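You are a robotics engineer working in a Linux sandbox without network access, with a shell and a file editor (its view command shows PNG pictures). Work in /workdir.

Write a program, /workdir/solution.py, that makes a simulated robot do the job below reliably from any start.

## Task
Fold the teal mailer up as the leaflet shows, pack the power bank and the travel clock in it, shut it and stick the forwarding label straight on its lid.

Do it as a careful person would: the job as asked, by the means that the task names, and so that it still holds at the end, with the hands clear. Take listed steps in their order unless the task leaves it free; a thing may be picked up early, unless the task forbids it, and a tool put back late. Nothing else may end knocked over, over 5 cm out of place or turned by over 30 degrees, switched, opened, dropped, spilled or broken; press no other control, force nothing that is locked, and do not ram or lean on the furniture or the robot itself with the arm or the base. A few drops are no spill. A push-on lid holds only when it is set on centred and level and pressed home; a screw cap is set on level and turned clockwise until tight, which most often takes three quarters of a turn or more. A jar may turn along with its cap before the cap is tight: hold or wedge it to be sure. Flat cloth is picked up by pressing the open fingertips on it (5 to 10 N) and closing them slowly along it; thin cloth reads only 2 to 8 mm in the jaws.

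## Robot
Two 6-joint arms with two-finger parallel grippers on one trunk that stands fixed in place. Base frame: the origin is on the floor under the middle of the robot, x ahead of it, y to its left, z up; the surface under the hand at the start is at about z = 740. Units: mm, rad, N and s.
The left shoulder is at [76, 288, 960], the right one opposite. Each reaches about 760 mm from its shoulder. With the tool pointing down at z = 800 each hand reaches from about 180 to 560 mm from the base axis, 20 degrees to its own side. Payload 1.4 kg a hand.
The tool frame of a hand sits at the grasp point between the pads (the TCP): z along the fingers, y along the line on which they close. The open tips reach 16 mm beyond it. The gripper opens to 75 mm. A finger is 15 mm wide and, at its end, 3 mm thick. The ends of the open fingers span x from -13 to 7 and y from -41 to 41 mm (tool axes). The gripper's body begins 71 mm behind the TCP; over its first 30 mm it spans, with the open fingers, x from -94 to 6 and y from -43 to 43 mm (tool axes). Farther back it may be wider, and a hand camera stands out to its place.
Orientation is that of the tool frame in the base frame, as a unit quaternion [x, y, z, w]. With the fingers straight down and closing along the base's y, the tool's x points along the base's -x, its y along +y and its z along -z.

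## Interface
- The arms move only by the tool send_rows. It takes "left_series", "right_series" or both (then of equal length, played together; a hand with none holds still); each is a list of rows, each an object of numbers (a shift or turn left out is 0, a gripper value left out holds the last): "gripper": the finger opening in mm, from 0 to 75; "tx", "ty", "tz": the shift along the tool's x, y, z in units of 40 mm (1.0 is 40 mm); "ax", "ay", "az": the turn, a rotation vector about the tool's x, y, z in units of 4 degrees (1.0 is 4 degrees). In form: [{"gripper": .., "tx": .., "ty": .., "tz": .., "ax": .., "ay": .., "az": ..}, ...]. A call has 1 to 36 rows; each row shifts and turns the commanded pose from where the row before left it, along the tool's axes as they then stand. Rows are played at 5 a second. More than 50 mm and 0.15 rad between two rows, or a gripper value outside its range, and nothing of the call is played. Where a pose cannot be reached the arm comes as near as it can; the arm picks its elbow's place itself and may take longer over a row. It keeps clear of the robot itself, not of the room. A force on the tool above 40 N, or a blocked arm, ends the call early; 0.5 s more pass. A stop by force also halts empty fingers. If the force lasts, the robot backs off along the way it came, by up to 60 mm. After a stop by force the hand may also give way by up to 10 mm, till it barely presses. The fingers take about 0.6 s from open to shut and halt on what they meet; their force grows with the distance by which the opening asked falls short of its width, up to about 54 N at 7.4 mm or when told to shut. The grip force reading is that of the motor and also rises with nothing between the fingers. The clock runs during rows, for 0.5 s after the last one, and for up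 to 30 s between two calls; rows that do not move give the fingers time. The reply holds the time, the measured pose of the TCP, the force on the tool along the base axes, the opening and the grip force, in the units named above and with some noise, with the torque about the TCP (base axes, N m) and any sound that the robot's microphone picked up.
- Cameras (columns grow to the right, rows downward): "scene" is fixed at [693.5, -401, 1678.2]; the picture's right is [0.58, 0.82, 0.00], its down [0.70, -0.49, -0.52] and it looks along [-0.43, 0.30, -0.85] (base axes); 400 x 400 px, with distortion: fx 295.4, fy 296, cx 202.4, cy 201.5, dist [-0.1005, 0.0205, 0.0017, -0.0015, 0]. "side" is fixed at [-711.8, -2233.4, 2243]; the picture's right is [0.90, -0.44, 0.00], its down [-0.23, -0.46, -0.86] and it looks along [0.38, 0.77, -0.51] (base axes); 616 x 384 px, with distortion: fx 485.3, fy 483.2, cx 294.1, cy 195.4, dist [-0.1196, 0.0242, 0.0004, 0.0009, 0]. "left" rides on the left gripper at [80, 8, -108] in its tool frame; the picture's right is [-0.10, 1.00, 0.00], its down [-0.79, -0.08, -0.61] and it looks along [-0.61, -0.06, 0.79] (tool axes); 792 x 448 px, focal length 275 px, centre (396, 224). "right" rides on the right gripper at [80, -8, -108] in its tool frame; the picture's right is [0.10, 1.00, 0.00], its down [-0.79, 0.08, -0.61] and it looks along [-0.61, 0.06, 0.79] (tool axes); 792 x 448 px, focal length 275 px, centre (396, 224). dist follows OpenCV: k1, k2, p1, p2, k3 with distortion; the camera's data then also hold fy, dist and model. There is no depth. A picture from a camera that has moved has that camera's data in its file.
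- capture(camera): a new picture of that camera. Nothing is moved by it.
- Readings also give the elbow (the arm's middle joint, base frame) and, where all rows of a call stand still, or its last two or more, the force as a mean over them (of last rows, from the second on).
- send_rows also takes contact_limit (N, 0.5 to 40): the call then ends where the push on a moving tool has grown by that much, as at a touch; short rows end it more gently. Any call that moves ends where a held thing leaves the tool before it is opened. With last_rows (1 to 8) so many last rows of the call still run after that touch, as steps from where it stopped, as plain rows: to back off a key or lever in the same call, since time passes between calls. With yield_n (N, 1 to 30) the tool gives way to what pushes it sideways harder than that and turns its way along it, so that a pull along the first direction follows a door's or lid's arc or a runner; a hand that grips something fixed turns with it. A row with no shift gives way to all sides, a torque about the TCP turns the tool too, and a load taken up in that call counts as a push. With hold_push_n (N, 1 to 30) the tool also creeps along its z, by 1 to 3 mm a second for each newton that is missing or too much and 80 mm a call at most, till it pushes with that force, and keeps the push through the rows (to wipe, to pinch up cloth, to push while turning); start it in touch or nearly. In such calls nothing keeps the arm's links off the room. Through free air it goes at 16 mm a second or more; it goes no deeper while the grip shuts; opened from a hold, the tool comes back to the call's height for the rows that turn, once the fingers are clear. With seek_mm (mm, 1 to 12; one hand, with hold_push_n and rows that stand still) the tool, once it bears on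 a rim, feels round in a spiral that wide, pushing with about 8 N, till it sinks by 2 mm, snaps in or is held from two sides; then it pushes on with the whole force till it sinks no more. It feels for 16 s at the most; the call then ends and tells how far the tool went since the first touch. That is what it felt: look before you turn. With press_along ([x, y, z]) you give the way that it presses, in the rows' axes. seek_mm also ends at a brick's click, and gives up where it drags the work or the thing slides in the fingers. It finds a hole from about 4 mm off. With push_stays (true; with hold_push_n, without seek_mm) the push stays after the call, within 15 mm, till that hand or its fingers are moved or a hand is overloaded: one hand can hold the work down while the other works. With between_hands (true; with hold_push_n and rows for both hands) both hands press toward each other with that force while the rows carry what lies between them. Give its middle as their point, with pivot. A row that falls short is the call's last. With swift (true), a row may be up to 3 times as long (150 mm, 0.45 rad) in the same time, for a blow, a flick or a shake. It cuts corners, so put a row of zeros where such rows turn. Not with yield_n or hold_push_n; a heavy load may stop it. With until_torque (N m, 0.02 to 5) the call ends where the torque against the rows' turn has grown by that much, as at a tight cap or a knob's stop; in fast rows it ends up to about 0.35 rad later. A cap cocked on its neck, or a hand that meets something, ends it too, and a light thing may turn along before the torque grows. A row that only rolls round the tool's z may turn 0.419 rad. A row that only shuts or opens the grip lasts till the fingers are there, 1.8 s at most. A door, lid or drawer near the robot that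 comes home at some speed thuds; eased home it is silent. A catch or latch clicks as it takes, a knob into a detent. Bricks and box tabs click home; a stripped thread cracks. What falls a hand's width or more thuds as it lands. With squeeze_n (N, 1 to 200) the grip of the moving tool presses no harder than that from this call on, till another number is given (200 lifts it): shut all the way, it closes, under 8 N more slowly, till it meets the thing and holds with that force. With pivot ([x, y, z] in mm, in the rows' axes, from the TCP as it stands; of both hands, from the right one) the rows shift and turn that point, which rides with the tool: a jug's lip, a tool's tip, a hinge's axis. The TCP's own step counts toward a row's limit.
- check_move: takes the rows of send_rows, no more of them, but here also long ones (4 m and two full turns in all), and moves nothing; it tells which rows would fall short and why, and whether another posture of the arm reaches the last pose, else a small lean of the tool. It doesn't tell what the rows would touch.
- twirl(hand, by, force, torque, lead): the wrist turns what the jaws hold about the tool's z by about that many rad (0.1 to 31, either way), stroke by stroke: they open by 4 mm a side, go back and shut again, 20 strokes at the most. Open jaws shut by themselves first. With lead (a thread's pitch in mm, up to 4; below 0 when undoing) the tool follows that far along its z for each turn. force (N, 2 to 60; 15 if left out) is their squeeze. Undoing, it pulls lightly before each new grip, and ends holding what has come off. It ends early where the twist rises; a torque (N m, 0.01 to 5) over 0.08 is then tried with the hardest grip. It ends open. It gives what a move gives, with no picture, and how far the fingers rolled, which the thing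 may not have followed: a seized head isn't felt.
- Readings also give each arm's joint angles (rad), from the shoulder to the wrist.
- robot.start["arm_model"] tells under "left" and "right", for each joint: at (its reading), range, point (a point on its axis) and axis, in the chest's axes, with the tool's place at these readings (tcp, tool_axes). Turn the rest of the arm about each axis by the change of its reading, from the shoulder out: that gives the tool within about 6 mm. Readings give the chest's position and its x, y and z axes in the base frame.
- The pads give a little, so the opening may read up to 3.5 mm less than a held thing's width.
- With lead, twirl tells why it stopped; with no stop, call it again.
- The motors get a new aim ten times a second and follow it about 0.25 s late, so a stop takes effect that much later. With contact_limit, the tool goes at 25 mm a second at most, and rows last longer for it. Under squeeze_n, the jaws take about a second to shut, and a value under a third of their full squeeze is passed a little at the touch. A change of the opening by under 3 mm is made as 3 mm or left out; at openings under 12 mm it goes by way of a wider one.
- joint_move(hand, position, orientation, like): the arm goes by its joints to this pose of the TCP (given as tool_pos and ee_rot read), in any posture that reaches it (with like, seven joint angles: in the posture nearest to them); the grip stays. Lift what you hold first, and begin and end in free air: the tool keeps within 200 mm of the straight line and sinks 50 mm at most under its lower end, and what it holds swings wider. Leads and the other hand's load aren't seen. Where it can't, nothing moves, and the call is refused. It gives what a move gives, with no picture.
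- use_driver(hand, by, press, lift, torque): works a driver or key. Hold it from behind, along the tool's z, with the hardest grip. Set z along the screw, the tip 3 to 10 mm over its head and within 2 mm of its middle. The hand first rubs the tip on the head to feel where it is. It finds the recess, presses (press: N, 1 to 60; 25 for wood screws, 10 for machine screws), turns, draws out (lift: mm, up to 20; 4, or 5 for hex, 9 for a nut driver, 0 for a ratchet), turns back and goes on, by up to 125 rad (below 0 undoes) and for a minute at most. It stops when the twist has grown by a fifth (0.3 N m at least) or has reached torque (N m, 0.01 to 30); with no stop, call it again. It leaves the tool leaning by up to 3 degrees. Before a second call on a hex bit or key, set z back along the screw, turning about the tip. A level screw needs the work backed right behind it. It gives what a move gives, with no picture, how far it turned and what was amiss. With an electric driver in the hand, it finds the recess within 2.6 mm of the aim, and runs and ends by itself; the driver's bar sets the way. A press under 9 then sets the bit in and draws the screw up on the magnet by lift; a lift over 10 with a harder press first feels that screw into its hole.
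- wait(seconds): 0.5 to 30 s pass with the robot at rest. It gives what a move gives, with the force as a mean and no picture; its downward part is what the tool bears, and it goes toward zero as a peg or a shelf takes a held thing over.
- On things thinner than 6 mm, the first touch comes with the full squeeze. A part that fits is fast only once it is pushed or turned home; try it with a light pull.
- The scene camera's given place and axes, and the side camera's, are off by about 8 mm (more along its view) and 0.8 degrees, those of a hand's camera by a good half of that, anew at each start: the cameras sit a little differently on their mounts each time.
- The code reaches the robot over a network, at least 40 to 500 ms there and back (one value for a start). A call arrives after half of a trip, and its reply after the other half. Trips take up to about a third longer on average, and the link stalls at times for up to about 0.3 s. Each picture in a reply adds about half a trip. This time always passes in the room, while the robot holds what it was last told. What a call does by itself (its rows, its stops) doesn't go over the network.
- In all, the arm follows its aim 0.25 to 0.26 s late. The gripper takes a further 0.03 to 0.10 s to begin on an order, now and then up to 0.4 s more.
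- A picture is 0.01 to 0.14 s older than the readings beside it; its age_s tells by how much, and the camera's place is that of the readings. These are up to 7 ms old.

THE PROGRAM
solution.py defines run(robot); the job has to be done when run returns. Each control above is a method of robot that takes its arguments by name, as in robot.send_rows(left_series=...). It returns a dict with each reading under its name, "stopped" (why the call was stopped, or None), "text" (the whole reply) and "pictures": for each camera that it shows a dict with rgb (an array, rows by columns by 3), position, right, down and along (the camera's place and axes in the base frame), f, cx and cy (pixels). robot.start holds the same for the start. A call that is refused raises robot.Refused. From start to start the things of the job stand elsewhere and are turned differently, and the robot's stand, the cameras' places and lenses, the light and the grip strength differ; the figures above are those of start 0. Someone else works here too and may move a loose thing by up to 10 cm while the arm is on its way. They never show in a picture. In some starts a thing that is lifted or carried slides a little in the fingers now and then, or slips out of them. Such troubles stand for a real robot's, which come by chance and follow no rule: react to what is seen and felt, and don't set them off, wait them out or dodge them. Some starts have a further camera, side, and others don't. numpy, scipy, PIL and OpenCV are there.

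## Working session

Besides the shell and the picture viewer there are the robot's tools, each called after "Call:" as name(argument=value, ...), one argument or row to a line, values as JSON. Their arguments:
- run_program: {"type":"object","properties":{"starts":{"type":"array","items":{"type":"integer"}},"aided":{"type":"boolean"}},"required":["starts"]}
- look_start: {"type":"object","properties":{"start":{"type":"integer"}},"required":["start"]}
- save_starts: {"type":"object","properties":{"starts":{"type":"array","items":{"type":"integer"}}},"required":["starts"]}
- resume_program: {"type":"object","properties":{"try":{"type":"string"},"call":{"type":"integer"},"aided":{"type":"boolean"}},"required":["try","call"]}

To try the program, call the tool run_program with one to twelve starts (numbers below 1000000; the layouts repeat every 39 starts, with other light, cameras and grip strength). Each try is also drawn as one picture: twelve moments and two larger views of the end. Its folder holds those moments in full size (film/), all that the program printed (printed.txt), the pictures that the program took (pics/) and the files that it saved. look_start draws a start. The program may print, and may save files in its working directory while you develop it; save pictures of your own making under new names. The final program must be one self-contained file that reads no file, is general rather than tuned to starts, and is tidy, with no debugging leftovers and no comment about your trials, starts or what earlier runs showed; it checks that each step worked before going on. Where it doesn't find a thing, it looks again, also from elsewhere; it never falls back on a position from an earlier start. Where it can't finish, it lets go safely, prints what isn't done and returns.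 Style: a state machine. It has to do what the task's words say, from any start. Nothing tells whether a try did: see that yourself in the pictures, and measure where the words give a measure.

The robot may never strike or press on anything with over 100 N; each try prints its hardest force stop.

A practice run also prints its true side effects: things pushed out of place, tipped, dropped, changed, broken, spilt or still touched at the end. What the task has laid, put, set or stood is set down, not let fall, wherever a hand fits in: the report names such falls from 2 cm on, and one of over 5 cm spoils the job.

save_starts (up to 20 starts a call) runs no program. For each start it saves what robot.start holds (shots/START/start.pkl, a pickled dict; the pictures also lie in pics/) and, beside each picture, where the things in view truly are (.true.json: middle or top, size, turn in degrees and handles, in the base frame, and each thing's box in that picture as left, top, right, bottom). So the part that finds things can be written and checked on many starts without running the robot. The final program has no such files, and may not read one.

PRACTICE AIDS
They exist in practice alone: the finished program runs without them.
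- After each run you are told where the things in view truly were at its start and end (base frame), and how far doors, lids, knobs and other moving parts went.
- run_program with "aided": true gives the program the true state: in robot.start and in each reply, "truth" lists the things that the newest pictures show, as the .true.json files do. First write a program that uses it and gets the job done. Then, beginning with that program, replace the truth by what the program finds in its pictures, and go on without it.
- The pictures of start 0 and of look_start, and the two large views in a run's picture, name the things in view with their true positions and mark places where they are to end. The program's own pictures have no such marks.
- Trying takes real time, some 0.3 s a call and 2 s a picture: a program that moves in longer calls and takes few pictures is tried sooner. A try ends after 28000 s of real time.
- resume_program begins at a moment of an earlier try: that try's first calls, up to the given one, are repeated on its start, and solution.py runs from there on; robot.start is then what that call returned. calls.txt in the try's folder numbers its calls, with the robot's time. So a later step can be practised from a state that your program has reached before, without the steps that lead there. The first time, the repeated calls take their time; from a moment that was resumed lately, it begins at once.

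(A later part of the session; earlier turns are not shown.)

View /workdir/tmp/ends128.png

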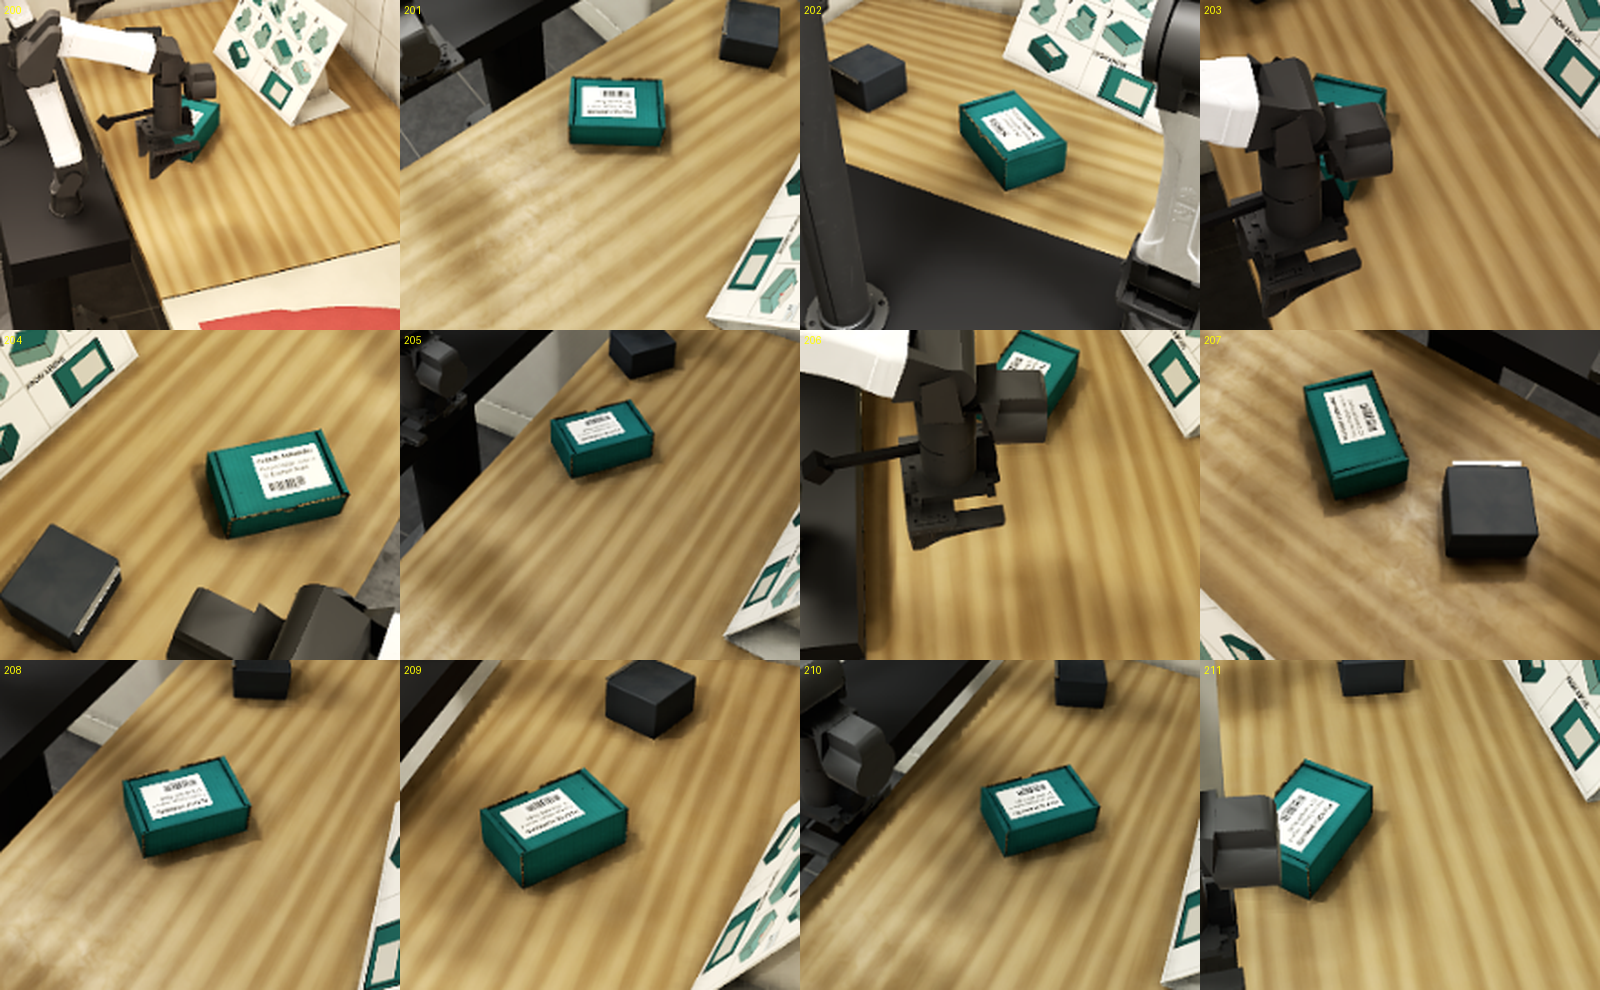

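```bash
cd /workdir; sed -n 345,386p src/strokes.py; ls pics tmp | grep -iE "leaf|sheet" 
```

```text
            'leave': on_lid([90, 90], 80, 72, back=[12, 70])}
    return build


LABEL = np.array([35.0, 50.0])
LABEL_BITE, OVERHANG = 17.0, 24.0
LID_TOP, FEEDER_TOP = WALL + CARD / 2, TABLE_Z + 75
LABEL_PLACE = frame(rot_z(-90), (17.0, 1.0, LID_TOP))


def label_grip(side, lean, slope, place):
    return placed(across(side, lean, slope - 90), place, fingertip(lean))


def peel_stroke(edge):
    """The fingers bend the label's overhang up between them and peel it off; edge is the feeder's, x pointing off it."""
    def build(shape, side, lean, slope, along):
        def leg(slopes, out, opening, up=0.0, pull=0.0):
            poses = edge @ label_grip(side, lean, slopes, vectors(out * cos(slopes), along, out * sin(slopes) + up))
            return Leg(poses, opening, shape, fingertip(lean), press=pull, way=edge[:3, :3] @ vectors(cos(70), 0, sin(70)))
        bends, steep = slope * np.array([1, 0.8, 0.55, 0]), np.maximum(slope, [40, 55, 55])
        depths, gaps = np.minimum(OVERHANG * cos(bends) - 11, OVERHANG - LABEL_BITE), 2 * OVERHANG * sin(bends)
        return 0.15 * np.abs(slope - 25) + 0.12 * np.abs(lean), {
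            'near': leg(slope, np.array([70, 36]), gaps[..., :1] + 22),
            'in': leg(slope, depths[..., :1], gaps[..., :1] + 22),
            'shut': leg(slope, depths, gaps),
            'peel': leg(steep, OVERHANG - LABEL_BITE, 0.0, pull=np.array([3, 5, 6])),
            'lift': leg(steep[..., -1:], np.array([17, 24, 34, 42]), 0.0, np.array([11, 30, 47, 65]), np.array([5, 4, 2, 0]))}
    return build


def lay_stroke(shape, side, lean, slope, along):
    """A hand lays the label on the lid, its drooping far corner first, and draws its finger out from under it."""
    def leg(heights, opening, out=0.0):
        slack = np.minimum(heights, 50) ** 2 / 170 * (opening == 0)
        place = vectors(LABEL[0] - LABEL_BITE + out - 0.9 * slack, along - 0.44 * np.sign(along) * slack, heights)
        return Leg(LABEL_PLACE @ label_grip(side, lean, slope, place), opening, shape, fingertip(lean), BLANK.names)
    return 0.3 * (slope - 20), {
        'near': leg(np.array([90, 72]), 0.0),
        'down': leg(np.array([58, 46, 34, 20, 5.5]), 0.0),
        'out': leg(np.array([7, 7, 12, 45]), 10.0, np.array([2, 20, 45, 60]))}
```

```bash
cd /workdir && sed -n 545,730p src/job.py
```

```text
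            self.release()
            self.expect(lid=89)
            self.tries['lid'] += 1
        else:
            peels = self.peels()
            self.tuck_in(self.stage(SHUT, lambda place: self.peel_for(peels, place)[0] if peels else 0))
        self.stand_back()
        self.review()
        return State.SHUT

    def tuck_in(self, stroke):
        self.approach(stroke)
        self.expect(lid=90, tuck=90)
        offset = self.follow(stroke, 'over', slice(1, None), 3, rest=1)
        for name in ('shut', 'swing', 'lower', 'press'):
            offset = self.follow(stroke, name, tolerance=3, offset=offset, rest=1)
        self.leg(stroke, 'leave', step=6)
        self.notice(self.rig.shot(stroke.hand), 6, 2)

    # ---- the label

    @staticmethod
    def label_hold(stroke):
        return tuple(stroke.values[name][0] for name in LABEL_HOLD)

    def laying(self, grip):
        """The strokes that can lay the label after another has taken it."""
        return [Family(lay_stroke, slope=(25, 30, 35), **grip.kept(*LABEL_HOLD))]

    def peels(self):
        """The best stroke that takes the label for each way of having it in the fingers; ways that keep failing come last."""
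        edge = inverse(self.belief.box()) @ self.label.pose @ frame(None, (LABEL[0] - OVERHANG) * X)
        shape, best = BLANK.changed(self.belief.shape, lid=90), {}
        for stroke in self.planner.strokes([Family(peel_stroke(edge), **LABEL_GRIP)], self.belief.box(), shape, ['left'],
                                           count=40, limit=400):
            stroke.cost += 8 * max(self.tries[self.label_hold(stroke)] - 1, 0)
            best.setdefault(self.label_hold(stroke), stroke)
        return sorted(best.values(), key=lambda stroke: -stroke.score)

    def peel_for(self, peels, place):
        """The peel that best suits the shut mailer at a place, and how much worse it and its laying are than need be."""
        shape, best = BLANK.changed(self.belief.shape, lid=90), (60.0, None)
        for peel in peels:
            loss = peels[0].score - peel.score
            if loss < best[0]:
                for lay in self.planner.strokes(self.laying(peel), box_at(place), shape, ['left']):
                    best = min(best, (loss + Planner.AMPLE - lay.score, peel), key=lambda option: option[0])
        return best

    def peel_label(self):
        self.stand_back()
        self.seek(self.label)
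        stroke = self.peel_for(self.peels(), self.belief.place)[1]
        if stroke is None:
            raise Setback('the left hand has no room to take the label and lay it')
        near = stroke.legs['near']
        self.tries[self.label_hold(stroke)] += 1
        self.travel('left', self.belief.box() @ near.poses[0], near.openings[0])
        self.arrive(stroke, 'near', slice(1, None))
        if self.visits[State.PEEL_LABEL] < 3 and not self.label.stays(self.rig.shot('left')):
            raise Setback('the label has moved')
        self.arrive(stroke, 'in', step=6)
        for i in range(4):
            self.leg(stroke, 'shut', slice(i, i + 1), step=3, rest=1)
        self.rig.grip('left', 0)
        self.loads['left'] = Load(self.label, stroke, self.label.points_in(self.belief.box() @ stroke.legs['in'].poses[0]))
        self.leg(stroke, 'peel', step=5, rest=4)
        self.leg(stroke, 'lift', step=5, rest=1)
        return State.LAY_LABEL

    def see_label(self, pose, hinge=None):
        """The pose of the label in a frame that it should have, over the lid, from up to three views that show it there."""
        places = []
        for _ in range(5):
            shot = self.gaze('right', pose[:3, 3], 215)
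            self.notice(shot)
            near = [seen for _, seen in self.label.find(shot.within(pose), 0, 'card', hinge) if np.linalg.norm(seen[:3, 3]) < 50]
            places += [(*seen[:2, 3], wrap(2 * heading(seen[:3, 0])) / 2) for seen in near[:1]]
            if len(places) == 3:
                break
        if not places:
            return None
        x, y, yaw = np.median(places, 0)
        return frame(rot_z(yaw), (x, y, 0))

    def lay_label(self):
        if 'left' not in self.loads:
            return State.PEEL_LABEL
        stroke, arm = self.choose(self.laying(self.loads['left'].stroke), 'left'), self.arms['left']
        side, lean, along = self.label_hold(stroke)
        tip = vectors(LABEL[0] - LABEL_BITE, along, 0)
        self.travel('left', self.belief.box() @ stroke.legs['near'].poses[0], 0)
        self.arrive(stroke, 'near', slice(1, None), step=6)
        seen = self.see_label(arm.tool @ inverse(label_grip(side, lean, 0, tip)), 0.75 * tip)
        if seen is None:
            if self.spot(self.label, [self.gaze('left', self.label.pose[:3, 3])]):
                del self.loads['left']
            raise Setback('the label is not to be seen in the fingers')
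        stroke.shift(LABEL_PLACE @ inverse(seen) @ inverse(LABEL_PLACE))
        self.arrive(stroke, 'down', slice(0, 1), step=4)
        self.leg(stroke, 'down', slice(1, None), step=4, rest=1)
        self.take(self.choose(PIN, 'right'))
        self.rig.grip('left', 10)
        del self.loads['left']
        self.leg(stroke, 'out', step=4, rest=1)
        return State.PRESS_LABEL

    def press_label(self):
        for dabs in DABS:
            self.release()
            self.stand_back(['left'])
            self.take(self.choose(dabs, 'right'))
        self.release()
        return State.FINISH

    # ---- ending

    def finish(self):
        seen = self.see_label(self.belief.box() @ LABEL_PLACE)
        if self.measure('lid', 76) < 76:
            return State.SHUT
        if seen is None or (np.array(apart(seen, np.eye(4))) > (15, 5)).any():
            print('Not done: the label is not seen to lie straight in its place.')
        self.stand_back()
        return State.DONE

    def back_off(self, hand):
        """Have a hand stop pushing and come up from the work, by the first way that is open to it; an empty one opens."""
        arm = self.arms[hand]
        self.rig.play({hand: (arm.commands(arm.q[None]), None)}, rest=1)
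        ways = [lifted(arm.tool, 50), frame(None, (30, 0, 50)) @ arm.tool]
        if hand not in self.loads:
            self.rig.grip(hand, min(arm.width + 30, WIDE), squeeze_n=200)
            ways.insert(0, backed(arm.tool, 60)[0])
        for goal in ways:
            q, spare = arm.model.solve(goal)
            if spare > 0 and self.planner.body_gap(Bulk.centres(arm.chain.forward(q), arm.width)) > 5:
                self.rig.move(hand, goal, step=8)
                break

    def let_go(self):
        """Bring both hands clear."""
        self.hold = None
        self.belief.lift(0, 0)
        for hand, arm in self.arms.items():
            if arm.tool[2, 3] < TABLE_Z + 200:
                self.back_off(hand)
        self.stand_back()
        if 'right' in self.loads:
            self.set_aside()
        for hand in HANDS:
            self.go_home(hand)

    def unload(self, hand):
        """Leave what a hand holds on bare table."""
        arm, places = self.arms[hand], PARKING * (1, -SIDE[hand], 1)
        tool = frame(DOWN, places[self.planner.table_room(places).argmax()])
        depth = max(-apply(frame(DOWN), self.loads[hand].points)[:, 2].min(), 18)
        self.travel(hand, lifted(tool, depth + 45), 0)
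        self.rig.move(hand, lifted(tool, depth), step=5, rest=2)
        self.rig.grip(hand, WIDE, squeeze_n=200)
        del self.loads[hand]
        self.rig.move(hand, lifted(arm.tool, 70))

    def recover(self):
        self.let_go()
        if self.pending is not State.SURVEY:
            self.belief.loosen(10, 4, 7)
            self.review()
        return self.pending

    def give_up(self):
        states = list(State)
        print('Not done:', ', '.join(state.value for state in states[states.index(self.pending):states.index(State.RECOVER)]))
        with suppress(*self.troubles):
            self.let_go()
        for hand in list(self.loads):
            self.unload(hand)
        self.stand_back()
        return State.DONE


def run(robot):
    Job(robot).run()
```

Call:
run_program(
  starts=[212,213,214,215,216,217,218,219,220,221,222,223],
  aided=false,
)

```text
start 212: the program ran to its end; ended at 1986 s after 791 calls; force stops 0; side effects: none; picture: runs/129_start212/film.png
truly, at the start (base frame, mm): teal mailer middle [340.0, 125.0, 741.0], turned -151.0 degrees; power bank middle [374.0, -310.0, 748.0], turned 52.0 degrees; teal mailer inside top [342.0, 121.0, 743.0], turned -151.0 degrees; travel clock middle [254.0, -141.0, 749.0], turned -82.0 degrees; forwarding label middle [368.0, 493.0, 815.0], turned -123.0 degrees; teal mailer right lid wing middle [336.0, -77.0, 741.0], turned to 0.0 degrees (shut 90.0, open 0.0); teal mailer left front ear middle [395.0, 253.0, 741.0], turned to -0.0 degrees (shut 90.0, open 0.0); teal mailer front wall middle [298.0, 202.0, 741.0], turned to 0.0 degrees (shut 90.0, open 0.0); teal mailer right back ear middle [285.0, -4.0, 741.0], turned to 0.0 degrees (shut 90.0, open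 0.0); teal mailer lid middle [424.0, -29.0, 741.0], turned to 0.0 degrees (shut 90.0, open 0.0); teal mailer tuck flap middle [463.0, -101.0, 741.0], turned to 0.0 degrees (shut 90.0, open 0.0); teal mailer left outer wall middle [446.0, 182.0, 741.0], turned to -0.0 degrees (shut 90.0, open 0.0); label feeder middle [408.0, 466.0, 777.0], turned -123.0 degrees; teal mailer back wall middle [382.0, 47.0, 741.0], turned to -0.0 degrees (shut 90.0, open 0.0); teal mailer left wall top middle [476.0, 199.0, 741.0], turned to 0.0 degrees (shut 90.0, open 0.0); teal mailer left inner wall middle [506.0, 215.0, 741.0], turned to 0.0 degrees (shut 90.0, open 0.0)
truly, at the end (base frame, mm): teal mailer middle [432.0, 11.0, 741.0], turned -129.0 degrees; power bank middle [458.0, 34.0, 751.0], turned 51.0 degrees; teal mailer inside top [435.0, 9.0, 743.0], turned -129.0 degrees; travel clock middle [417.0, -14.0, 752.0], turned -129.0 degrees; forwarding label middle [419.0, -1.0, 804.0], turned -131.0 degrees; label feeder middle [403.0, 466.0, 777.0], turned -122.0 degrees; teal mailer right wall top middle [378.0, -55.0, 805.0], turned to 87.8 degrees (shut 90.0, open 0.0); teal mailer right back ear middle [402.0, -74.0, 771.0], turned to 89.5 degrees (shut 90.0, open 0.0); teal mailer right outer wall middle [376.0, -57.0, 773.0], turned to 89.6 degrees (shut 90.0, open 0.0); teal mailer right inner wall middle [381.0, -52.0, 774.0], turned to 91.5 degrees (shut 90.0, open 0.0); teal mailer right lid wing middle [385.0, -48.0, 779.0], turned to 92.9 degrees (shut 90.0, open 0.0); teal mailer right front ear middle [354.0, -35.0, 772.0], turned to 89.5 degrees (shut 90.0, open 0.0); teal mailer front wall middle [388.0, 47.0, 773.0], turned to 89.4 degrees (shut 90.0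, open 0.0); teal mailer tuck flap middle [390.0, 45.0, 772.0], turned to 88.2 degrees (shut 90.0, open 0.0); teal mailer left wall top middle [486.0, 77.0, 805.0], turned to 85.3 degrees (shut 90.0, open 0.0); teal mailer lid middle [433.0, 11.0, 802.0], turned to 91.4 degrees (shut 90.0, open 0.0)
truly, parts that move: teal mailer right lid wing turns from 90 (shut) to 0 (open) degrees: 0 at the start, 0 to 169.5 on the way, 92.9 at the end; teal mailer left front ear turns from 90 (shut) to 0 (open) degrees: -0 at the start, -46.9 to 168.8 on the way, 89.5 at the end; teal mailer front wall turns from 90 (shut) to 0 (open) degrees: 0 at the start, 0 to 153.1 on the way, 89.4 at the end; teal mailer right back ear turns from 90 (shut) to 0 (open) degrees: 0 at the start, -28.5 to 153.8 on the way, 89.5 at the end; teal mailer lid turns from 90 (shut) to 0 (open) degrees: 0 at the start, -27.7 to 91.5 on the way, 91.4 at the end; teal mailer tuck flap turns from 90 (shut) to 0 (open) degrees: 0 at the start, 0 to 123.6 on the way, 88.2 at the end; teal mailer left outer wall turns from 90 (shut) to 0 (open) degrees: -0 at the start, -0.2 to 90.4 on the way, 89.6 at the end; teal mailer back wall turns from 90 (shut) to 0 (open) degrees: -0 at the start, -4.8 to 148.5 on the way, 91 at the end

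start 213: the program ran to its end; ended at 1999 s after 828 calls; force stops 0; side effects: none; picture: runs/129_start213/film.png
truly, at the start (base frame, mm): teal mailer middle [365.0, 21.0, 741.0], turned -35.0 degrees; power bank middle [504.0, -402.0, 748.0], turned -60.0 degrees; teal mailer inside top [367.0, 24.0, 743.0], turned -35.0 degrees; travel clock middle [326.0, -241.0, 749.0], turned -143.0 degrees; forwarding label middle [293.0, 383.0, 815.0], turned -120.0 degrees; teal mailer left outer wall middle [266.0, 89.0, 741.0], turned to -0.0 degrees (shut 90.0, open 0.0); teal mailer left back ear middle [324.0, 155.0, 741.0], turned to 0.0 degrees (shut 90.0, open 0.0); teal mailer left wall top middle [237.0, 109.0, 741.0], turned to 0.0 degrees (shut 90.0, open 0.0); teal mailer back wall middle [415.0, 94.0, 741.0], turned to -0.0 degrees (shut 90.0, open 0.0); teal mailer left front ear middle [225.0, 12.0, 741.0], turned to -0.0 degrees (shut 90.0, open 0.0); teal mailer front wall middle [315.0, -51.0, 741.0], turned to 0.0 degrees (shut 90.0, open 0.0); teal mailer left inner wall middle [209.0, 129.0, 741.0], turned to 0.0 degrees (shut 90.0, open 0.0); teal mailer left lid wing middle [382.0, 222.0, 741.0], turned to 0.0 degrees (shut 90.0, open 0.0); teal mailer lid middle [464.0, 165.0, 741.0], turned to 0.0 degrees (shut 90.0, open 0.0); teal mailer right outer wall middle [464.0, -47.0, 741.0], turned to -0.0 degrees (shut 90.0, open 0.0); teal mailer right back ear middle [505.0, 30.0, 741.0], turned to 0.0 degrees (shut 90.0, open 0.0)
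truly, at the end (base frame, mm): teal mailer middle [435.0, 16.0, 741.0], turned -129.0 degrees; power bank middle [460.0, 38.0, 751.0], turned -131.0 degrees; teal mailer inside top [438.0, 14.0, 743.0], turned -129.0 degrees; travel clock middle [420.0, -15.0, 752.0], turned -129.0 degrees; forwarding label middle [422.0, 4.0, 804.0], turned -129.0 degrees; label feeder middle [335.0, 359.0, 777.0], turned -120.0 degrees; teal mailer right wall top middle [381.0, -49.0, 805.0], turned to 88.5 degrees (shut 90.0, open 0.0); teal mailer right back ear middle [405.0, -69.0, 771.0], turned to 89.5 degrees (shut 90.0, open 0.0); teal mailer right outer wall middle [379.0, -52.0, 773.0], turned to 89.6 degrees (shut 90.0, open 0.0); teal mailer right lid wing middle [387.0, -43.0, 779.0], turned to 91.1 degrees (shut 90.0, open 0.0); teal mailer front wall middle [391.0, 52.0, 773.0], turned to 89.4 degrees (shut 90.0, open 0.0); teal mailer tuck flap middle [393.0, 51.0, 772.0], turned to 88.1 degrees (shut 90.0, open 0.0); teal mailer left front ear middle [464.0, 102.0, 772.0], turned to 89.5 degrees (shut 90.0, open 0.0); teal mailer left wall top middle [489.0, 82.0, 805.0], turned to 87.7 degrees (shut 90.0, open 0.0); teal mailer left lid wing middle [484.0, 75.0, 779.0], turned to 90.7 degrees (shut 90.0, open 0.0); teal mailer left outer wall middle [491.0, 85.0, 773.0], turned to 89.6 degrees (shut 90.0, open 0.0)
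truly, parts that move: teal mailer left outer wall turns from 90 (shut) to 0 (open) degrees: -0 at the start, -0.1 to 90.4 on the way, 89.6 at the end; teal mailer left back ear turns from 90 (shut) to 0 (open) degrees: 0 at the start, -13.3 to 159.5 on the way, 89.5 at the end; teal mailer left wall top turns from 90 (shut) to 0 (open) degrees: 0 at the start, -0.2 to 99.5 on the way, 87.7 at the end; teal mailer back wall turns from 90 (shut) to 0 (open) degrees: -0 at the start, -3.4 to 148.2 on the way, 90.9 at the end; teal mailer left front ear turns from 90 (shut) to 0 (open) degrees: -0 at the start, -50.4 to 168.2 on the way, 89.5 at the end; teal mailer front wall turns from 90 (shut) to 0 (open) degrees: 0 at the start, 0 to 154.2 on the way, 89.4 at the end; teal mailer left inner wall turns from 90 (shut) to 0 (open) degrees: 0 at the start, 0 to 109.8 on the way, 91.7 at the end; teal mailer left lid wing turns from 90 (shut) to 0 (open) degrees: 0 at the start, 0 to 172 on the way, 90.7 at the end

start 214: the program ran to its end; ended at 2018 s after 818 calls; force stops 0; side effects: none; picture: runs/129_start214/film.png
truly, at the start (base frame, mm): teal mailer middle [400.0, 108.0, 741.0], turned 175.0 degrees; power bank middle [579.0, -174.0, 748.0], turned -86.0 degrees; teal mailer inside top [399.0, 104.0, 743.0], turned 175.0 degrees; travel clock middle [351.0, -274.0, 749.0], turned -131.0 degrees; forwarding label middle [551.0, 350.0, 815.0], turned -109.0 degrees; teal mailer right lid wing middle [284.0, -57.0, 741.0], turned to 0.0 degrees (shut 90.0, open 0.0); teal mailer right outer wall middle [280.0, 119.0, 741.0], turned to -0.0 degrees (shut 90.0, open 0.0); teal mailer right front ear middle [298.0, 204.0,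 741.0], turned to -0.0 degrees (shut 90.0, open 0.0); teal mailer right wall top middle [245.0, 122.0, 741.0], turned to -0.0 degrees (shut 90.0, open 0.0); teal mailer right inner wall middle [211.0, 125.0, 741.0], turned to -0.0 degrees (shut 90.0, open 0.0); teal mailer right back ear middle [282.0, 31.0, 741.0], turned to 0.0 degrees (shut 90.0, open 0.0); teal mailer lid middle [384.0, -66.0, 741.0], turned to 0.0 degrees (shut 90.0, open 0.0); teal mailer front wall middle [408.0, 195.0, 741.0], turned to 0.0 degrees (shut 90.0, open 0.0); teal mailer tuck flap middle [376.0, -148.0, 741.0], turned to 0.0 degrees (shut 90.0, open 0.0); teal mailer back wall middle [392.0, 20.0, 741.0], turned to -0.0 degrees (shut 90.0, open 0.0); teal mailer left lid wing middle [484.0, -75.0, 741.0], turned to 0.0 degrees (shut 90.0, open 0.0)
truly, at the end (base frame, mm): teal mailer middle [433.0, -3.0, 741.0], turned -131.0 degrees; power bank middle [459.0, 19.0, 751.0], turned -131.0 degrees; teal mailer inside top [436.0, -5.0, 743.0], turned -131.0 degrees; travel clock middle [418.0, -30.0, 752.0], turned -131.0 degrees; forwarding label middle [422.0, -18.0, 804.0], turned -132.0 degrees; teal mailer right wall top middle [377.0, -67.0, 805.0], turned to 84.9 degrees (shut 90.0, open 0.0); teal mailer right back ear middle [401.0, -87.0, 771.0], turned to 89.5 degrees (shut 90.0, open 0.0); teal mailer right outer wall middle [375.0, -70.0, 773.0], turned to 89.6 degrees (shut 90.0, open 0.0); teal mailer right lid wing middle [384.0, -61.0, 779.0], turned to 90.9 degrees (shut 90.0, open 0.0); teal mailer right front ear middle [353.0, -46.0, 772.0], turned to 89.5 degrees (shut 90.0, open 0.0); teal mailer front wall middle [390.0, 34.0, 773.0], turned to 89.4 degrees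 (shut 90.0, open 0.0); teal mailer tuck flap middle [392.0, 33.0, 772.0], turned to 88.1 degrees (shut 90.0, open 0.0); teal mailer left front ear middle [464.0, 83.0, 772.0], turned to 89.5 degrees (shut 90.0, open 0.0); teal mailer left wall top middle [489.0, 62.0, 805.0], turned to 85.6 degrees (shut 90.0, open 0.0); label feeder middle [597.0, 334.0, 777.0], turned -109.0 degrees; teal mailer left lid wing middle [483.0, 54.0, 779.0], turned to 93.1 degrees (shut 90.0, open 0.0)
truly, parts that move: teal mailer right lid wing turns from 90 (shut) to 0 (open) degrees: 0 at the start, 0 to 172 on the way, 90.9 at the end; teal mailer right outer wall turns from 90 (shut) to 0 (open) degrees: -0 at the start, -0 to 90.4 on the way, 89.6 at the end; teal mailer right front ear turns from 90 (shut) to 0 (open) degrees: -0 at the start, -53.3 to 167.6 on the way, 89.5 at the end; teal mailer right wall top turns from 90 (shut) to 0 (open) degrees: -0 at the start, -0.2 to 99.5 on the way, 84.9 at the end; teal mailer right inner wall turns from 90 (shut) to 0 (open) degrees: -0 at the start, -0.1 to 110.9 on the way, 94.4 at the end; teal mailer right back ear turns from 90 (shut) to 0 (open) degrees: 0 at the start, -27.8 to 157.7 on the way, 89.5 at the end; teal mailer lid turns from 90 (shut) to 0 (open) degrees: 0 at the start, -15.4 to 91.4 on the way, 91.4 at the end; teal mailer front wall turns from 90 (shut) to 0 (open) degrees: 0 at the start, 0 to 155 on the way, 89.4 at the end

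start 215: the program ran to its end; ended at 1869 s after 815 calls; force stops 0; side effects: none; picture: runs/129_start215/film.png
truly, at the start (base frame, mm): teal mailer middle [416.0, 50.0, 741.0], turned -107.0 degrees; power bank middle [567.0, -238.0, 748.0], turned 3.0 degrees; teal mailer inside top [420.0, 49.0, 743.0], turned -107.0 degrees; travel clock middle [681.0, -166.0, 749.0], turned -28.0 degrees; forwarding label middle [613.0, 314.0, 815.0], turned -115.0 degrees; teal mailer front wall middle [333.0, 76.0, 741.0], turned to 0.0 degrees (shut 90.0, open 0.0); teal mailer left front ear middle [366.0, 181.0, 741.0], turned to -0.0 degrees (shut 90.0, open 0.0); teal mailer left outer wall middle [452.0, 165.0, 741.0], turned to -0.0 degrees (shut 90.0, open 0.0); teal mailer right front ear middle [301.0, -29.0, 741.0], turned to -0.0 degrees (shut 90.0, open 0.0); teal mailer left wall top middle [462.0, 198.0, 741.0], turned to -0.0 degrees (shut 90.0, open 0.0); teal mailer right outer wall middle [381.0, -64.0, 741.0], turned to -0.0 degrees (shut 90.0, open 0.0); teal mailer left inner wall middle [472.0, 231.0, 741.0], turned to 0.0 degrees (shut 90.0, open 0.0); teal mailer back wall middle [501.0, 24.0, 741.0], turned to -0.0 degrees (shut 90.0, open 0.0); teal mailer left back ear middle [532.0, 130.0, 741.0], turned to 0.0 degrees (shut 90.0, open 0.0); teal mailer right wall top middle [371.0, -98.0, 741.0], turned to -0.0 degrees (shut 90.0, open 0.0); teal mailer right back ear middle [467.0, -80.0, 741.0], turned to -0.0 degrees (shut 90.0, open 0.0)
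truly, at the end (base frame, mm): teal mailer middle [438.0, 11.0, 741.0], turned -132.0 degrees; power bank middle [465.0, 26.0, 751.0], turned -134.0 degrees; teal mailer inside top [441.0, 8.0, 743.0], turned -132.0 degrees; travel clock middle [424.0, -22.0, 752.0], turned -131.0 degrees; forwarding label middle [425.0, 0.0, 804.0], turned -133.0 degrees; teal mailer right wall top middle [381.0, -53.0, 805.0], turned to 82.8 degrees (shut 90.0, open 0.0); teal mailer right back ear middle [404.0, -73.0, 771.0], turned to 89.5 degrees (shut 90.0, open 0.0); teal mailer right outer wall middle [379.0, -55.0, 773.0], turned to 89.6 degrees (shut 90.0, open 0.0); teal mailer right inner wall middle [383.0, -50.0, 774.0], turned to 96.5 degrees (shut 90.0, open 0.0); teal mailer right lid wing middle [387.0, -47.0, 779.0], turned to 90.0 degrees (shut 90.0, open 0.0); teal mailer right front ear middle [357.0, -31.0, 772.0], turned to 89.5 degrees (shut 90.0, open 0.0); teal mailer front wall middle [396.0, 49.0, 773.0], turned to 89.4 degrees (shut 90.0, open 0.0); teal mailer tuck flap middle [398.0, 47.0, 772.0], turned to 88.1 degrees (shut 90.0, open 0.0); teal mailer left front ear middle [472.0, 95.0, 772.0], turned to 89.5 degrees (shut 90.0, open 0.0); teal mailer left wall top middle [495.0, 74.0, 805.0], turned to 84.5 degrees (shut 90.0, open 0.0); teal mailer left lid wing middle [491.0, 67.0, 779.0], turned to 89.1 degrees (shut 90.0, open 0.0)
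truly, parts that move: teal mailer front wall turns from 90 (shut) to 0 (open) degrees: 0 at the start, -0.1 to 154.6 on the way, 89.4 at the end; teal mailer left front ear turns from 90 (shut) to 0 (open) degrees: -0 at the start, -51.8 to 166.6 on the way, 89.5 at the end; teal mailer left outer wall turns from 90 (shut) to 0 (open) degrees: -0 at the start, -0 to 90.4 on the way, 89.6 at the end; teal mailer right front ear turns from 90 (shut) to 0 (open) degrees: -0 at the start, -51.9 to 172 on the way, 89.5 at the end; teal mailer left wall top turns from 90 (shut) to 0 (open) degrees: -0 at the start, -0.2 to 98.1 on the way, 84.5 at the end; teal mailer right outer wall turns from 90 (shut) to 0 (open) degrees: -0 at the start, -0 to 90.4 on the way, 89.6 at the end; teal mailer left inner wall turns from 90 (shut) to 0 (open) degrees: 0 at the start, 0 to 111.3 on the way, 94.9 at the end; teal mailer back wall turns from 90 (shut) to 0 (open) degrees: -0 at the start, -4.5 to 148.5 on the way, 91 at the end

start 216: the program ran to its end; ended at 2307 s after 883 calls; force stops 0; side effects: none; picture: runs/129_start216/film.png
truly, at the start (base frame, mm): teal mailer middle [359.0, -44.0, 741.0], turned -7.0 degrees; power bank middle [381.0, -235.0, 748.0], turned 6.0 degrees; teal mailer inside top [359.0, -40.0, 743.0], turned -7.0 degrees; travel clock middle [233.0, -259.0, 749.0], turned 163.0 degrees; forwarding label middle [271.0, 440.0, 815.0], turned -68.0 degrees; teal mailer front wall middle [348.0, -131.0, 741.0], turned to 0.0 degrees (shut 90.0, open 0.0); teal mailer left front ear middle [239.0, -117.0, 741.0], turned to -0.0 degrees (shut 90.0, open 0.0); teal mailer left outer wall middle [239.0, -30.0, 741.0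], turned to -0.0 degrees (shut 90.0, open 0.0); teal mailer left lid wing middle [280.0, 142.0, 741.0], turned to 0.0 degrees (shut 90.0, open 0.0); teal mailer lid middle [379.0, 130.0, 741.0], turned to 0.0 degrees (shut 90.0, open 0.0); teal mailer left back ear middle [260.0, 55.0, 741.0], turned to 0.0 degrees (shut 90.0, open 0.0); teal mailer left wall top middle [205.0, -25.0, 741.0], turned to 0.0 degrees (shut 90.0, open 0.0); teal mailer back wall middle [369.0, 44.0, 741.0], turned to -0.0 degrees (shut 90.0, open 0.0); teal mailer right front ear middle [457.0, -143.0, 741.0], turned to -0.0 degrees (shut 90.0, open 0.0); teal mailer tuck flap middle [389.0, 212.0, 741.0], turned to 0.0 degrees (shut 90.0, open 0.0); teal mailer left inner wall middle [171.0, -21.0, 741.0], turned to 0.0 degrees (shut 90.0, open 0.0)
truly, at the end (base frame, mm): teal mailer middle [427.0, 14.0, 741.0], turned -130.0 degrees; power bank middle [454.0, 33.0, 751.0], turned -130.0 degrees; teal mailer inside top [430.0, 11.0, 743.0], turned -130.0 degrees; travel clock middle [412.0, -18.0, 752.0], turned 38.0 degrees; forwarding label middle [414.0, -4.0, 804.0], turned -129.0 degrees; label feeder middle [316.0, 458.0, 777.0], turned -68.0 degrees; teal mailer right wall top middle [372.0, -52.0, 805.0], turned to 89.8 degrees (shut 90.0, open 0.0); teal mailer right back ear middle [396.0, -71.0, 771.0], turned to 89.5 degrees (shut 90.0, open 0.0); teal mailer right outer wall middle [370.0, -54.0, 773.0], turned to 89.6 degrees (shut 90.0, open 0.0); teal mailer right inner wall middle [375.0, -49.0, 774.0], turned to 89.5 degrees (shut 90.0, open 0.0); teal mailer right lid wing middle [379.0, -46.0, 779.0], turned to 91.2 degrees (shut 90.0, open 0.0); teal mailer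 front wall middle [383.0, 50.0, 773.0], turned to 89.3 degrees (shut 90.0, open 0.0); teal mailer right front ear middle [348.0, -31.0, 772.0], turned to 89.5 degrees (shut 90.0, open 0.0); teal mailer tuck flap middle [385.0, 48.0, 772.0], turned to 88.3 degrees (shut 90.0, open 0.0); teal mailer left front ear middle [457.0, 100.0, 772.0], turned to 89.5 degrees (shut 90.0, open 0.0); teal mailer left wall top middle [481.0, 80.0, 805.0], turned to 82.9 degrees (shut 90.0, open 0.0)
truly, parts that move: teal mailer front wall turns from 90 (shut) to 0 (open) degrees: 0 at the start, 0 to 154.1 on the way, 89.3 at the end; teal mailer left front ear turns from 90 (shut) to 0 (open) degrees: -0 at the start, -50.2 to 166.9 on the way, 89.5 at the end; teal mailer left outer wall turns from 90 (shut) to 0 (open) degrees: -0 at the start, -0.3 to 90.4 on the way, 89.6 at the end; teal mailer left lid wing turns from 90 (shut) to 0 (open) degrees: 0 at the start, 0 to 167.9 on the way, 91.1 at the end; teal mailer lid turns from 90 (shut) to 0 (open) degrees: 0 at the start, -16 to 91.5 on the way, 91.3 at the end; teal mailer left back ear turns from 90 (shut) to 0 (open) degrees: 0 at the start, -14.6 to 157.6 on the way, 89.5 at the end; teal mailer left wall top turns from 90 (shut) to 0 (open) degrees: 0 at the start, -0.2 to 98.3 on the way, 82.9 at the end; teal mailer back wall turns from 90 (shut) to 0 (open) degrees: -0 at the start, -2.9 to 148.8 on the way, 91.1 at the end
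While finding the things: the forwarding label was not found.

start 217: the program ran to its end; ended at 1985 s after 845 calls; force stops 0; side effects: none; picture: runs/129_start217/film.png
truly, at the start (base frame, mm): teal mailer middle [366.0, 197.0, 741.0], turned 163.0 degrees; power bank middle [421.0, -286.0, 748.0], turned 127.0 degrees; teal mailer inside top [365.0, 193.0, 743.0], turned 163.0 degrees; travel clock middle [274.0, -292.0, 749.0], turned -46.0 degrees; forwarding label middle [445.0, 377.0, 815.0], turned -94.0 degrees; teal mailer front wall middle [391.0, 281.0, 741.0], turned to 0.0 degrees (shut 90.0, open 0.0); teal mailer tuck flap middle [292.0, -49.0, 741.0], turned to 0.0 degrees (shut 90.0, open 0.0); teal mailer right front ear middle [286.0, 312.0, 741.0], turned to -0.0 degrees (shut 90.0, open 0.0); teal mailer right outer wall middle [251.0, 232.0, 741.0], turned to -0.0 degrees (shut 90.0, open 0.0); teal mailer lid middle [316.0, 30.0, 741.0], turned to 0.0 degrees (shut 90.0, open 0.0); teal mailer left front ear middle [496.0, 248.0, 741.0], turned to -0.0 degrees (shut 90.0, open 0.0); teal mailer back wall middle [341.0, 113.0, 741.0], turned to -0.0 degrees (shut 90.0, open 0.0); label feeder middle [493.0, 374.0, 777.0], turned -94.0 degrees; teal mailer right lid wing middle [220.0, 58.0, 741.0], turned to 0.0 degrees (shut 90.0, open 0.0); teal mailer right wall top middle [218.0, 242.0, 741.0], turned to 0.0 degrees (shut 90.0, open 0.0); teal mailer left outer wall middle [481.0, 162.0, 741.0], turned to -0.0 degrees (shut 90.0, open 0.0)
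truly, at the end (base frame, mm): teal mailer middle [437.0, -5.0, 741.0], turned -130.0 degrees; power bank middle [463.0, 13.0, 751.0], turned 49.0 degrees; teal mailer inside top [440.0, -7.0, 743.0], turned -130.0 degrees; travel clock middle [424.0, -36.0, 752.0], turned -131.0 degrees; forwarding label middle [426.0, -16.0, 804.0], turned -130.0 degrees; label feeder middle [488.0, 375.0, 777.0], turned -94.0 degrees; teal mailer right wall top middle [382.0, -70.0, 805.0], turned to 83.7 degrees (shut 90.0, open 0.0); teal mailer right outer wall middle [379.0, -72.0, 773.0], turned to 89.6 degrees (shut 90.0, open 0.0); teal mailer right back ear middle [405.0, -90.0, 771.0], turned to 89.5 degrees (shut 90.0, open 0.0); teal mailer right inner wall middle [384.0, -67.0, 774.0], turned to 95.6 degrees (shut 90.0, open 0.0); teal mailer right lid wing middle [388.0, -65.0, 779.0], turned to 89.6 degrees (shut 90.0, open 0.0); teal mailer right front ear middle [357.0, -49.0, 772.0], turned to 89.5 degrees (shut 90.0, open 0.0); teal mailer front wall middle [393.0, 32.0, 773.0], turned to 89.4 degrees (shut 90.0, open 0.0); teal mailer left front ear middle [467.0, 81.0, 772.0], turned to 89.5 degrees (shut 90.0, open 0.0); teal mailer tuck flap middle [395.0, 30.0, 772.0], turned to 88.1 degrees (shut 90.0, open 0.0); teal mailer left wall top middle [492.0, 60.0, 805.0], turned to 84.7 degrees (shut 90.0, open 0.0)
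truly, parts that move: teal mailer front wall turns from 90 (shut) to 0 (open) degrees: 0 at the start, 0 to 154.5 on the way, 89.4 at the end; teal mailer tuck flap turns from 90 (shut) to 0 (open) degrees: 0 at the start, 0 to 121.5 on the way, 88.1 at the end; teal mailer right front ear turns from 90 (shut) to 0 (open) degrees: -0 at the start, -51.9 to 172 on the way, 89.5 at the end; teal mailer right outer wall turns from 90 (shut) to 0 (open) degrees: -0 at the start, -0 to 90.4 on the way, 89.6 at the end; teal mailer lid turns from 90 (shut) to 0 (open) degrees: 0 at the start, -27.8 to 91.5 on the way, 91.4 at the end; teal mailer left front ear turns from 90 (shut) to 0 (open) degrees: -0 at the start, -51.9 to 166.8 on the way, 89.5 at the end; teal mailer back wall turns from 90 (shut) to 0 (open) degrees: -0 at the start, -4.1 to 149.3 on the way, 91 at the end; teal mailer right lid wing turns from 90 (shut) to 0 (open) degrees: 0 at the start, 0 to 167.8 on the way, 89.6 at the end

start 218: the program ran to its end; ended at 2268 s after 927 calls; force stops 0; side effects: none; picture: runs/129_start218/film.png
truly, at the start (base frame, mm): teal mailer middle [295.0, 163.0, 741.0], turned -92.0 degrees; power bank middle [360.0, -89.0, 748.0], turned 140.0 degrees; teal mailer inside top [299.0, 163.0, 743.0], turned -92.0 degrees; travel clock middle [477.0, -44.0, 749.0], turned 68.0 degrees; forwarding label middle [397.0, 482.0, 815.0], turned -98.0 degrees; teal mailer left front ear middle [213.0, 277.0, 741.0], turned to -0.0 degrees (shut 90.0, open 0.0); teal mailer left outer wall middle [300.0, 283.0, 741.0], turned to -0.0 degrees (shut 90.0, open 0.0); teal mailer left wall top middle [302.0, 318.0, 741.0], turned to -0.0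 degrees (shut 90.0, open 0.0); teal mailer left inner wall middle [303.0, 352.0, 741.0], turned to 0.0 degrees (shut 90.0, open 0.0); teal mailer left back ear middle [386.0, 270.0, 741.0], turned to 0.0 degrees (shut 90.0, open 0.0); teal mailer front wall middle [208.0, 167.0, 741.0], turned to 0.0 degrees (shut 90.0, open 0.0); teal mailer back wall middle [383.0, 160.0, 741.0], turned to -0.0 degrees (shut 90.0, open 0.0); teal mailer left lid wing middle [474.0, 256.0, 741.0], turned to 0.0 degrees (shut 90.0, open 0.0); label feeder middle [445.0, 475.0, 777.0], turned -98.0 degrees; teal mailer right front ear middle [204.0, 57.0, 741.0], turned to -0.0 degrees (shut 90.0, open 0.0); teal mailer lid middle [470.0, 156.0, 741.0], turned to 0.0 degrees (shut 90.0, open 0.0)
truly, at the end (base frame, mm): teal mailer middle [429.0, 2.0, 741.0], turned -134.0 degrees; forwarding label middle [421.0, -8.0, 804.0], turned -134.0 degrees; label feeder middle [442.0, 476.0, 777.0], turned -98.0 degrees; teal mailer right wall top middle [370.0, -60.0, 805.0], turned to 90.1 degrees (shut 90.0, open 0.0); teal mailer right back ear middle [393.0, -81.0, 771.0], turned to 89.5 degrees (shut 90.0, open 0.0); teal mailer right outer wall middle [368.0, -62.0, 773.0], turned to 89.6 degrees (shut 90.0, open 0.0); teal mailer right inner wall middle [373.0, -57.0, 774.0], turned to 89.3 degrees (shut 90.0, open 0.0); teal mailer right lid wing middle [377.0, -55.0, 779.0], turned to 89.0 degrees (shut 90.0, open 0.0); teal mailer right front ear middle [347.0, -38.0, 772.0], turned to 89.5 degrees (shut 90.0, open 0.0); teal mailer front wall middle [388.0, 41.0, 773.0], turned to 89.4 degrees (shut 90.0, open 0.0); teal mailer tuck flap middle [390.0, 39.0, 772.0], turned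 to 88.2 degrees (shut 90.0, open 0.0); teal mailer left front ear middle [465.0, 85.0, 772.0], turned to 89.5 degrees (shut 90.0, open 0.0); teal mailer left wall top middle [488.0, 63.0, 805.0], turned to 87.6 degrees (shut 90.0, open 0.0); teal mailer left lid wing middle [483.0, 56.0, 779.0], turned to 91.4 degrees (shut 90.0, open 0.0); teal mailer left outer wall middle [490.0, 66.0, 773.0], turned to 89.6 degrees (shut 90.0, open 0.0); teal mailer left inner wall middle [485.0, 61.0, 774.0], turned to 91.7 degrees (shut 90.0, open 0.0)
truly, parts that move: teal mailer left front ear turns from 90 (shut) to 0 (open) degrees: -0 at the start, -49.1 to 166.5 on the way, 89.5 at the end; teal mailer left outer wall turns from 90 (shut) to 0 (open) degrees: -0 at the start, -0.4 to 90.5 on the way, 89.6 at the end; teal mailer left wall top turns from 90 (shut) to 0 (open) degrees: -0 at the start, -0.1 to 99.5 on the way, 87.6 at the end; teal mailer left inner wall turns from 90 (shut) to 0 (open) degrees: 0 at the start, 0 to 110.3 on the way, 91.7 at the end; teal mailer left back ear turns from 90 (shut) to 0 (open) degrees: 0 at the start, -32.9 to 160.4 on the way, 89.5 at the end; teal mailer front wall turns from 90 (shut) to 0 (open) degrees: 0 at the start, -0.2 to 153.8 on the way, 89.4 at the end; teal mailer back wall turns from 90 (shut) to 0 (open) degrees: -0 at the start, -3.4 to 149.3 on the way, 91 at the end; teal mailer left lid wing turns from 90 (shut) to 0 (open) degrees: 0 at the start, 0 to 172 on the way, 91.4 at the end
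While folding the ears: the mailer has moved.
While rolling in the sides: no camera can get a view.

start 219: the program ran to its end; ended at 2100 s after 886 calls; force stops 0; side effects: none; picture: runs/129_start219/film.png
truly, at the start (base frame, mm): teal mailer middle [384.0, -31.0, 741.0], turned -106.0 degrees; power bank middle [515.0, -336.0, 748.0], turned -32.0 degrees; teal mailer inside top [388.0, -32.0, 743.0], turned -106.0 degrees; travel clock middle [399.0, -296.0, 749.0], turned 58.0 degrees; forwarding label middle [595.0, 299.0, 815.0], turned -96.0 degrees; teal mailer right inner wall middle [330.0, -212.0, 741.0], turned to 0.0 degrees (shut 90.0, open 0.0); teal mailer right wall top middle [340.0, -179.0, 741.0], turned to -0.0 degrees (shut 90.0, open 0.0); teal mailer right outer wall middle [350.0, -146.0, 741.0], turned to -0.0 degrees (shut 90.0, open 0.0); teal mailer right front ear middle [270.0, -112.0, 741.0], turned to -0.0 degrees (shut 90.0, open 0.0); teal mailer right back ear middle [436.0, -161.0, 741.0], turned to -0.0 degrees (shut 90.0, open 0.0); teal mailer right lid wing middle [523.0, -176.0, 741.0], turned to 0.0 degrees (shut 90.0, open 0.0); teal mailer front wall middle [300.0, -6.0, 741.0], turned to 0.0 degrees (shut 90.0, open 0.0); teal mailer back wall middle [468.0, -56.0, 741.0], turned to -0.0 degrees (shut 90.0, open 0.0); teal mailer lid middle [551.0, -80.0, 741.0], turned to 0.0 degrees (shut 90.0, open 0.0); teal mailer left outer wall middle [418.0, 84.0, 741.0], turned to -0.0 degrees (shut 90.0, open 0.0); teal mailer left front ear middle [332.0, 99.0, 741.0], turned to -0.0 degrees (shut 90.0, open 0.0)
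truly, at the end (base frame, mm): teal mailer middle [417.0, 2.0, 741.0], turned -131.0 degrees; power bank middle [433.0, 24.0, 751.0], turned -130.0 degrees; teal mailer inside top [420.0, 0.0, 743.0], turned -131.0 degrees; travel clock middle [398.0, -27.0, 752.0], turned 50.0 degrees; forwarding label middle [404.0, -8.0, 804.0], turned -132.0 degrees; teal mailer right wall top middle [361.0, -61.0, 805.0], turned to 82.8 degrees (shut 90.0, open 0.0); teal mailer right back ear middle [384.0, -82.0, 771.0], turned to 89.5 degrees (shut 90.0, open 0.0); teal mailer right outer wall middle [358.0, -64.0, 773.0], turned to 89.6 degrees (shut 90.0, open 0.0); teal mailer right inner wall middle [363.0, -59.0, 774.0], turned to 96.5 degrees (shut 90.0, open 0.0); teal mailer right lid wing middle [367.0, -56.0, 779.0], turned to 91.2 degrees (shut 90.0, open 0.0); teal mailer right front ear middle [337.0, -40.0, 772.0], turned to 89.5 degrees (shut 90.0, open 0.0); teal mailer front wall middle [375.0, 40.0, 773.0], turned to 89.4 degrees (shut 90.0, open 0.0); teal mailer tuck flap middle [377.0, 38.0, 772.0], turned to 88.1 degrees (shut 90.0, open 0.0); teal mailer left front ear middle [450.0, 87.0, 772.0], turned to 89.5 degrees (shut 90.0, open 0.0); teal mailer left wall top middle [474.0, 66.0, 805.0], turned to 81.4 degrees (shut 90.0, open 0.0); teal mailer left lid wing middle [469.0, 60.0, 779.0], turned to 89.2 degrees (shut 90.0, open 0.0)
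truly, parts that move: teal mailer right inner wall turns from 90 (shut) to 0 (open) degrees: 0 at the start, -0.1 to 105.9 on the way, 96.5 at the end; teal mailer right wall top turns from 90 (shut) to 0 (open) degrees: -0 at the start, -0 to 98.3 on the way, 82.8 at the end; teal mailer right outer wall turns from 90 (shut) to 0 (open) degrees: -0 at the start, -0.2 to 90.4 on the way, 89.6 at the end; teal mailer right front ear turns from 90 (shut) to 0 (open) degrees: -0 at the start, -54.4 to 167 on the way, 89.5 at the end; teal mailer right back ear turns from 90 (shut) to 0 (open) degrees: -0 at the start, -28.2 to 157.9 on the way, 89.5 at the end; teal mailer right lid wing turns from 90 (shut) to 0 (open) degrees: 0 at the start, 0 to 167.9 on the way, 91.2 at the end; teal mailer front wall turns from 90 (shut) to 0 (open) degrees: 0 at the start, 0 to 155.3 on the way, 89.4 at the end; teal mailer back wall turns from 90 (shut) to 0 (open) degrees: -0 at the start, -4 to 148.7 on the way, 90.9 at the end
While folding the back wall: a move ended early: stopped in row 2 (right hand): the arm was blocked; the commanded pose is now the measured one.
While folding the back wall: a move ended early: stopped in row 3 (right hand): the arm was blocked; the commanded pose is now the measured one.

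start 220: the program ran to its end; ended at 2075 s after 844 calls; force stops 0; side effects: none; picture: runs/129_start220/film.png
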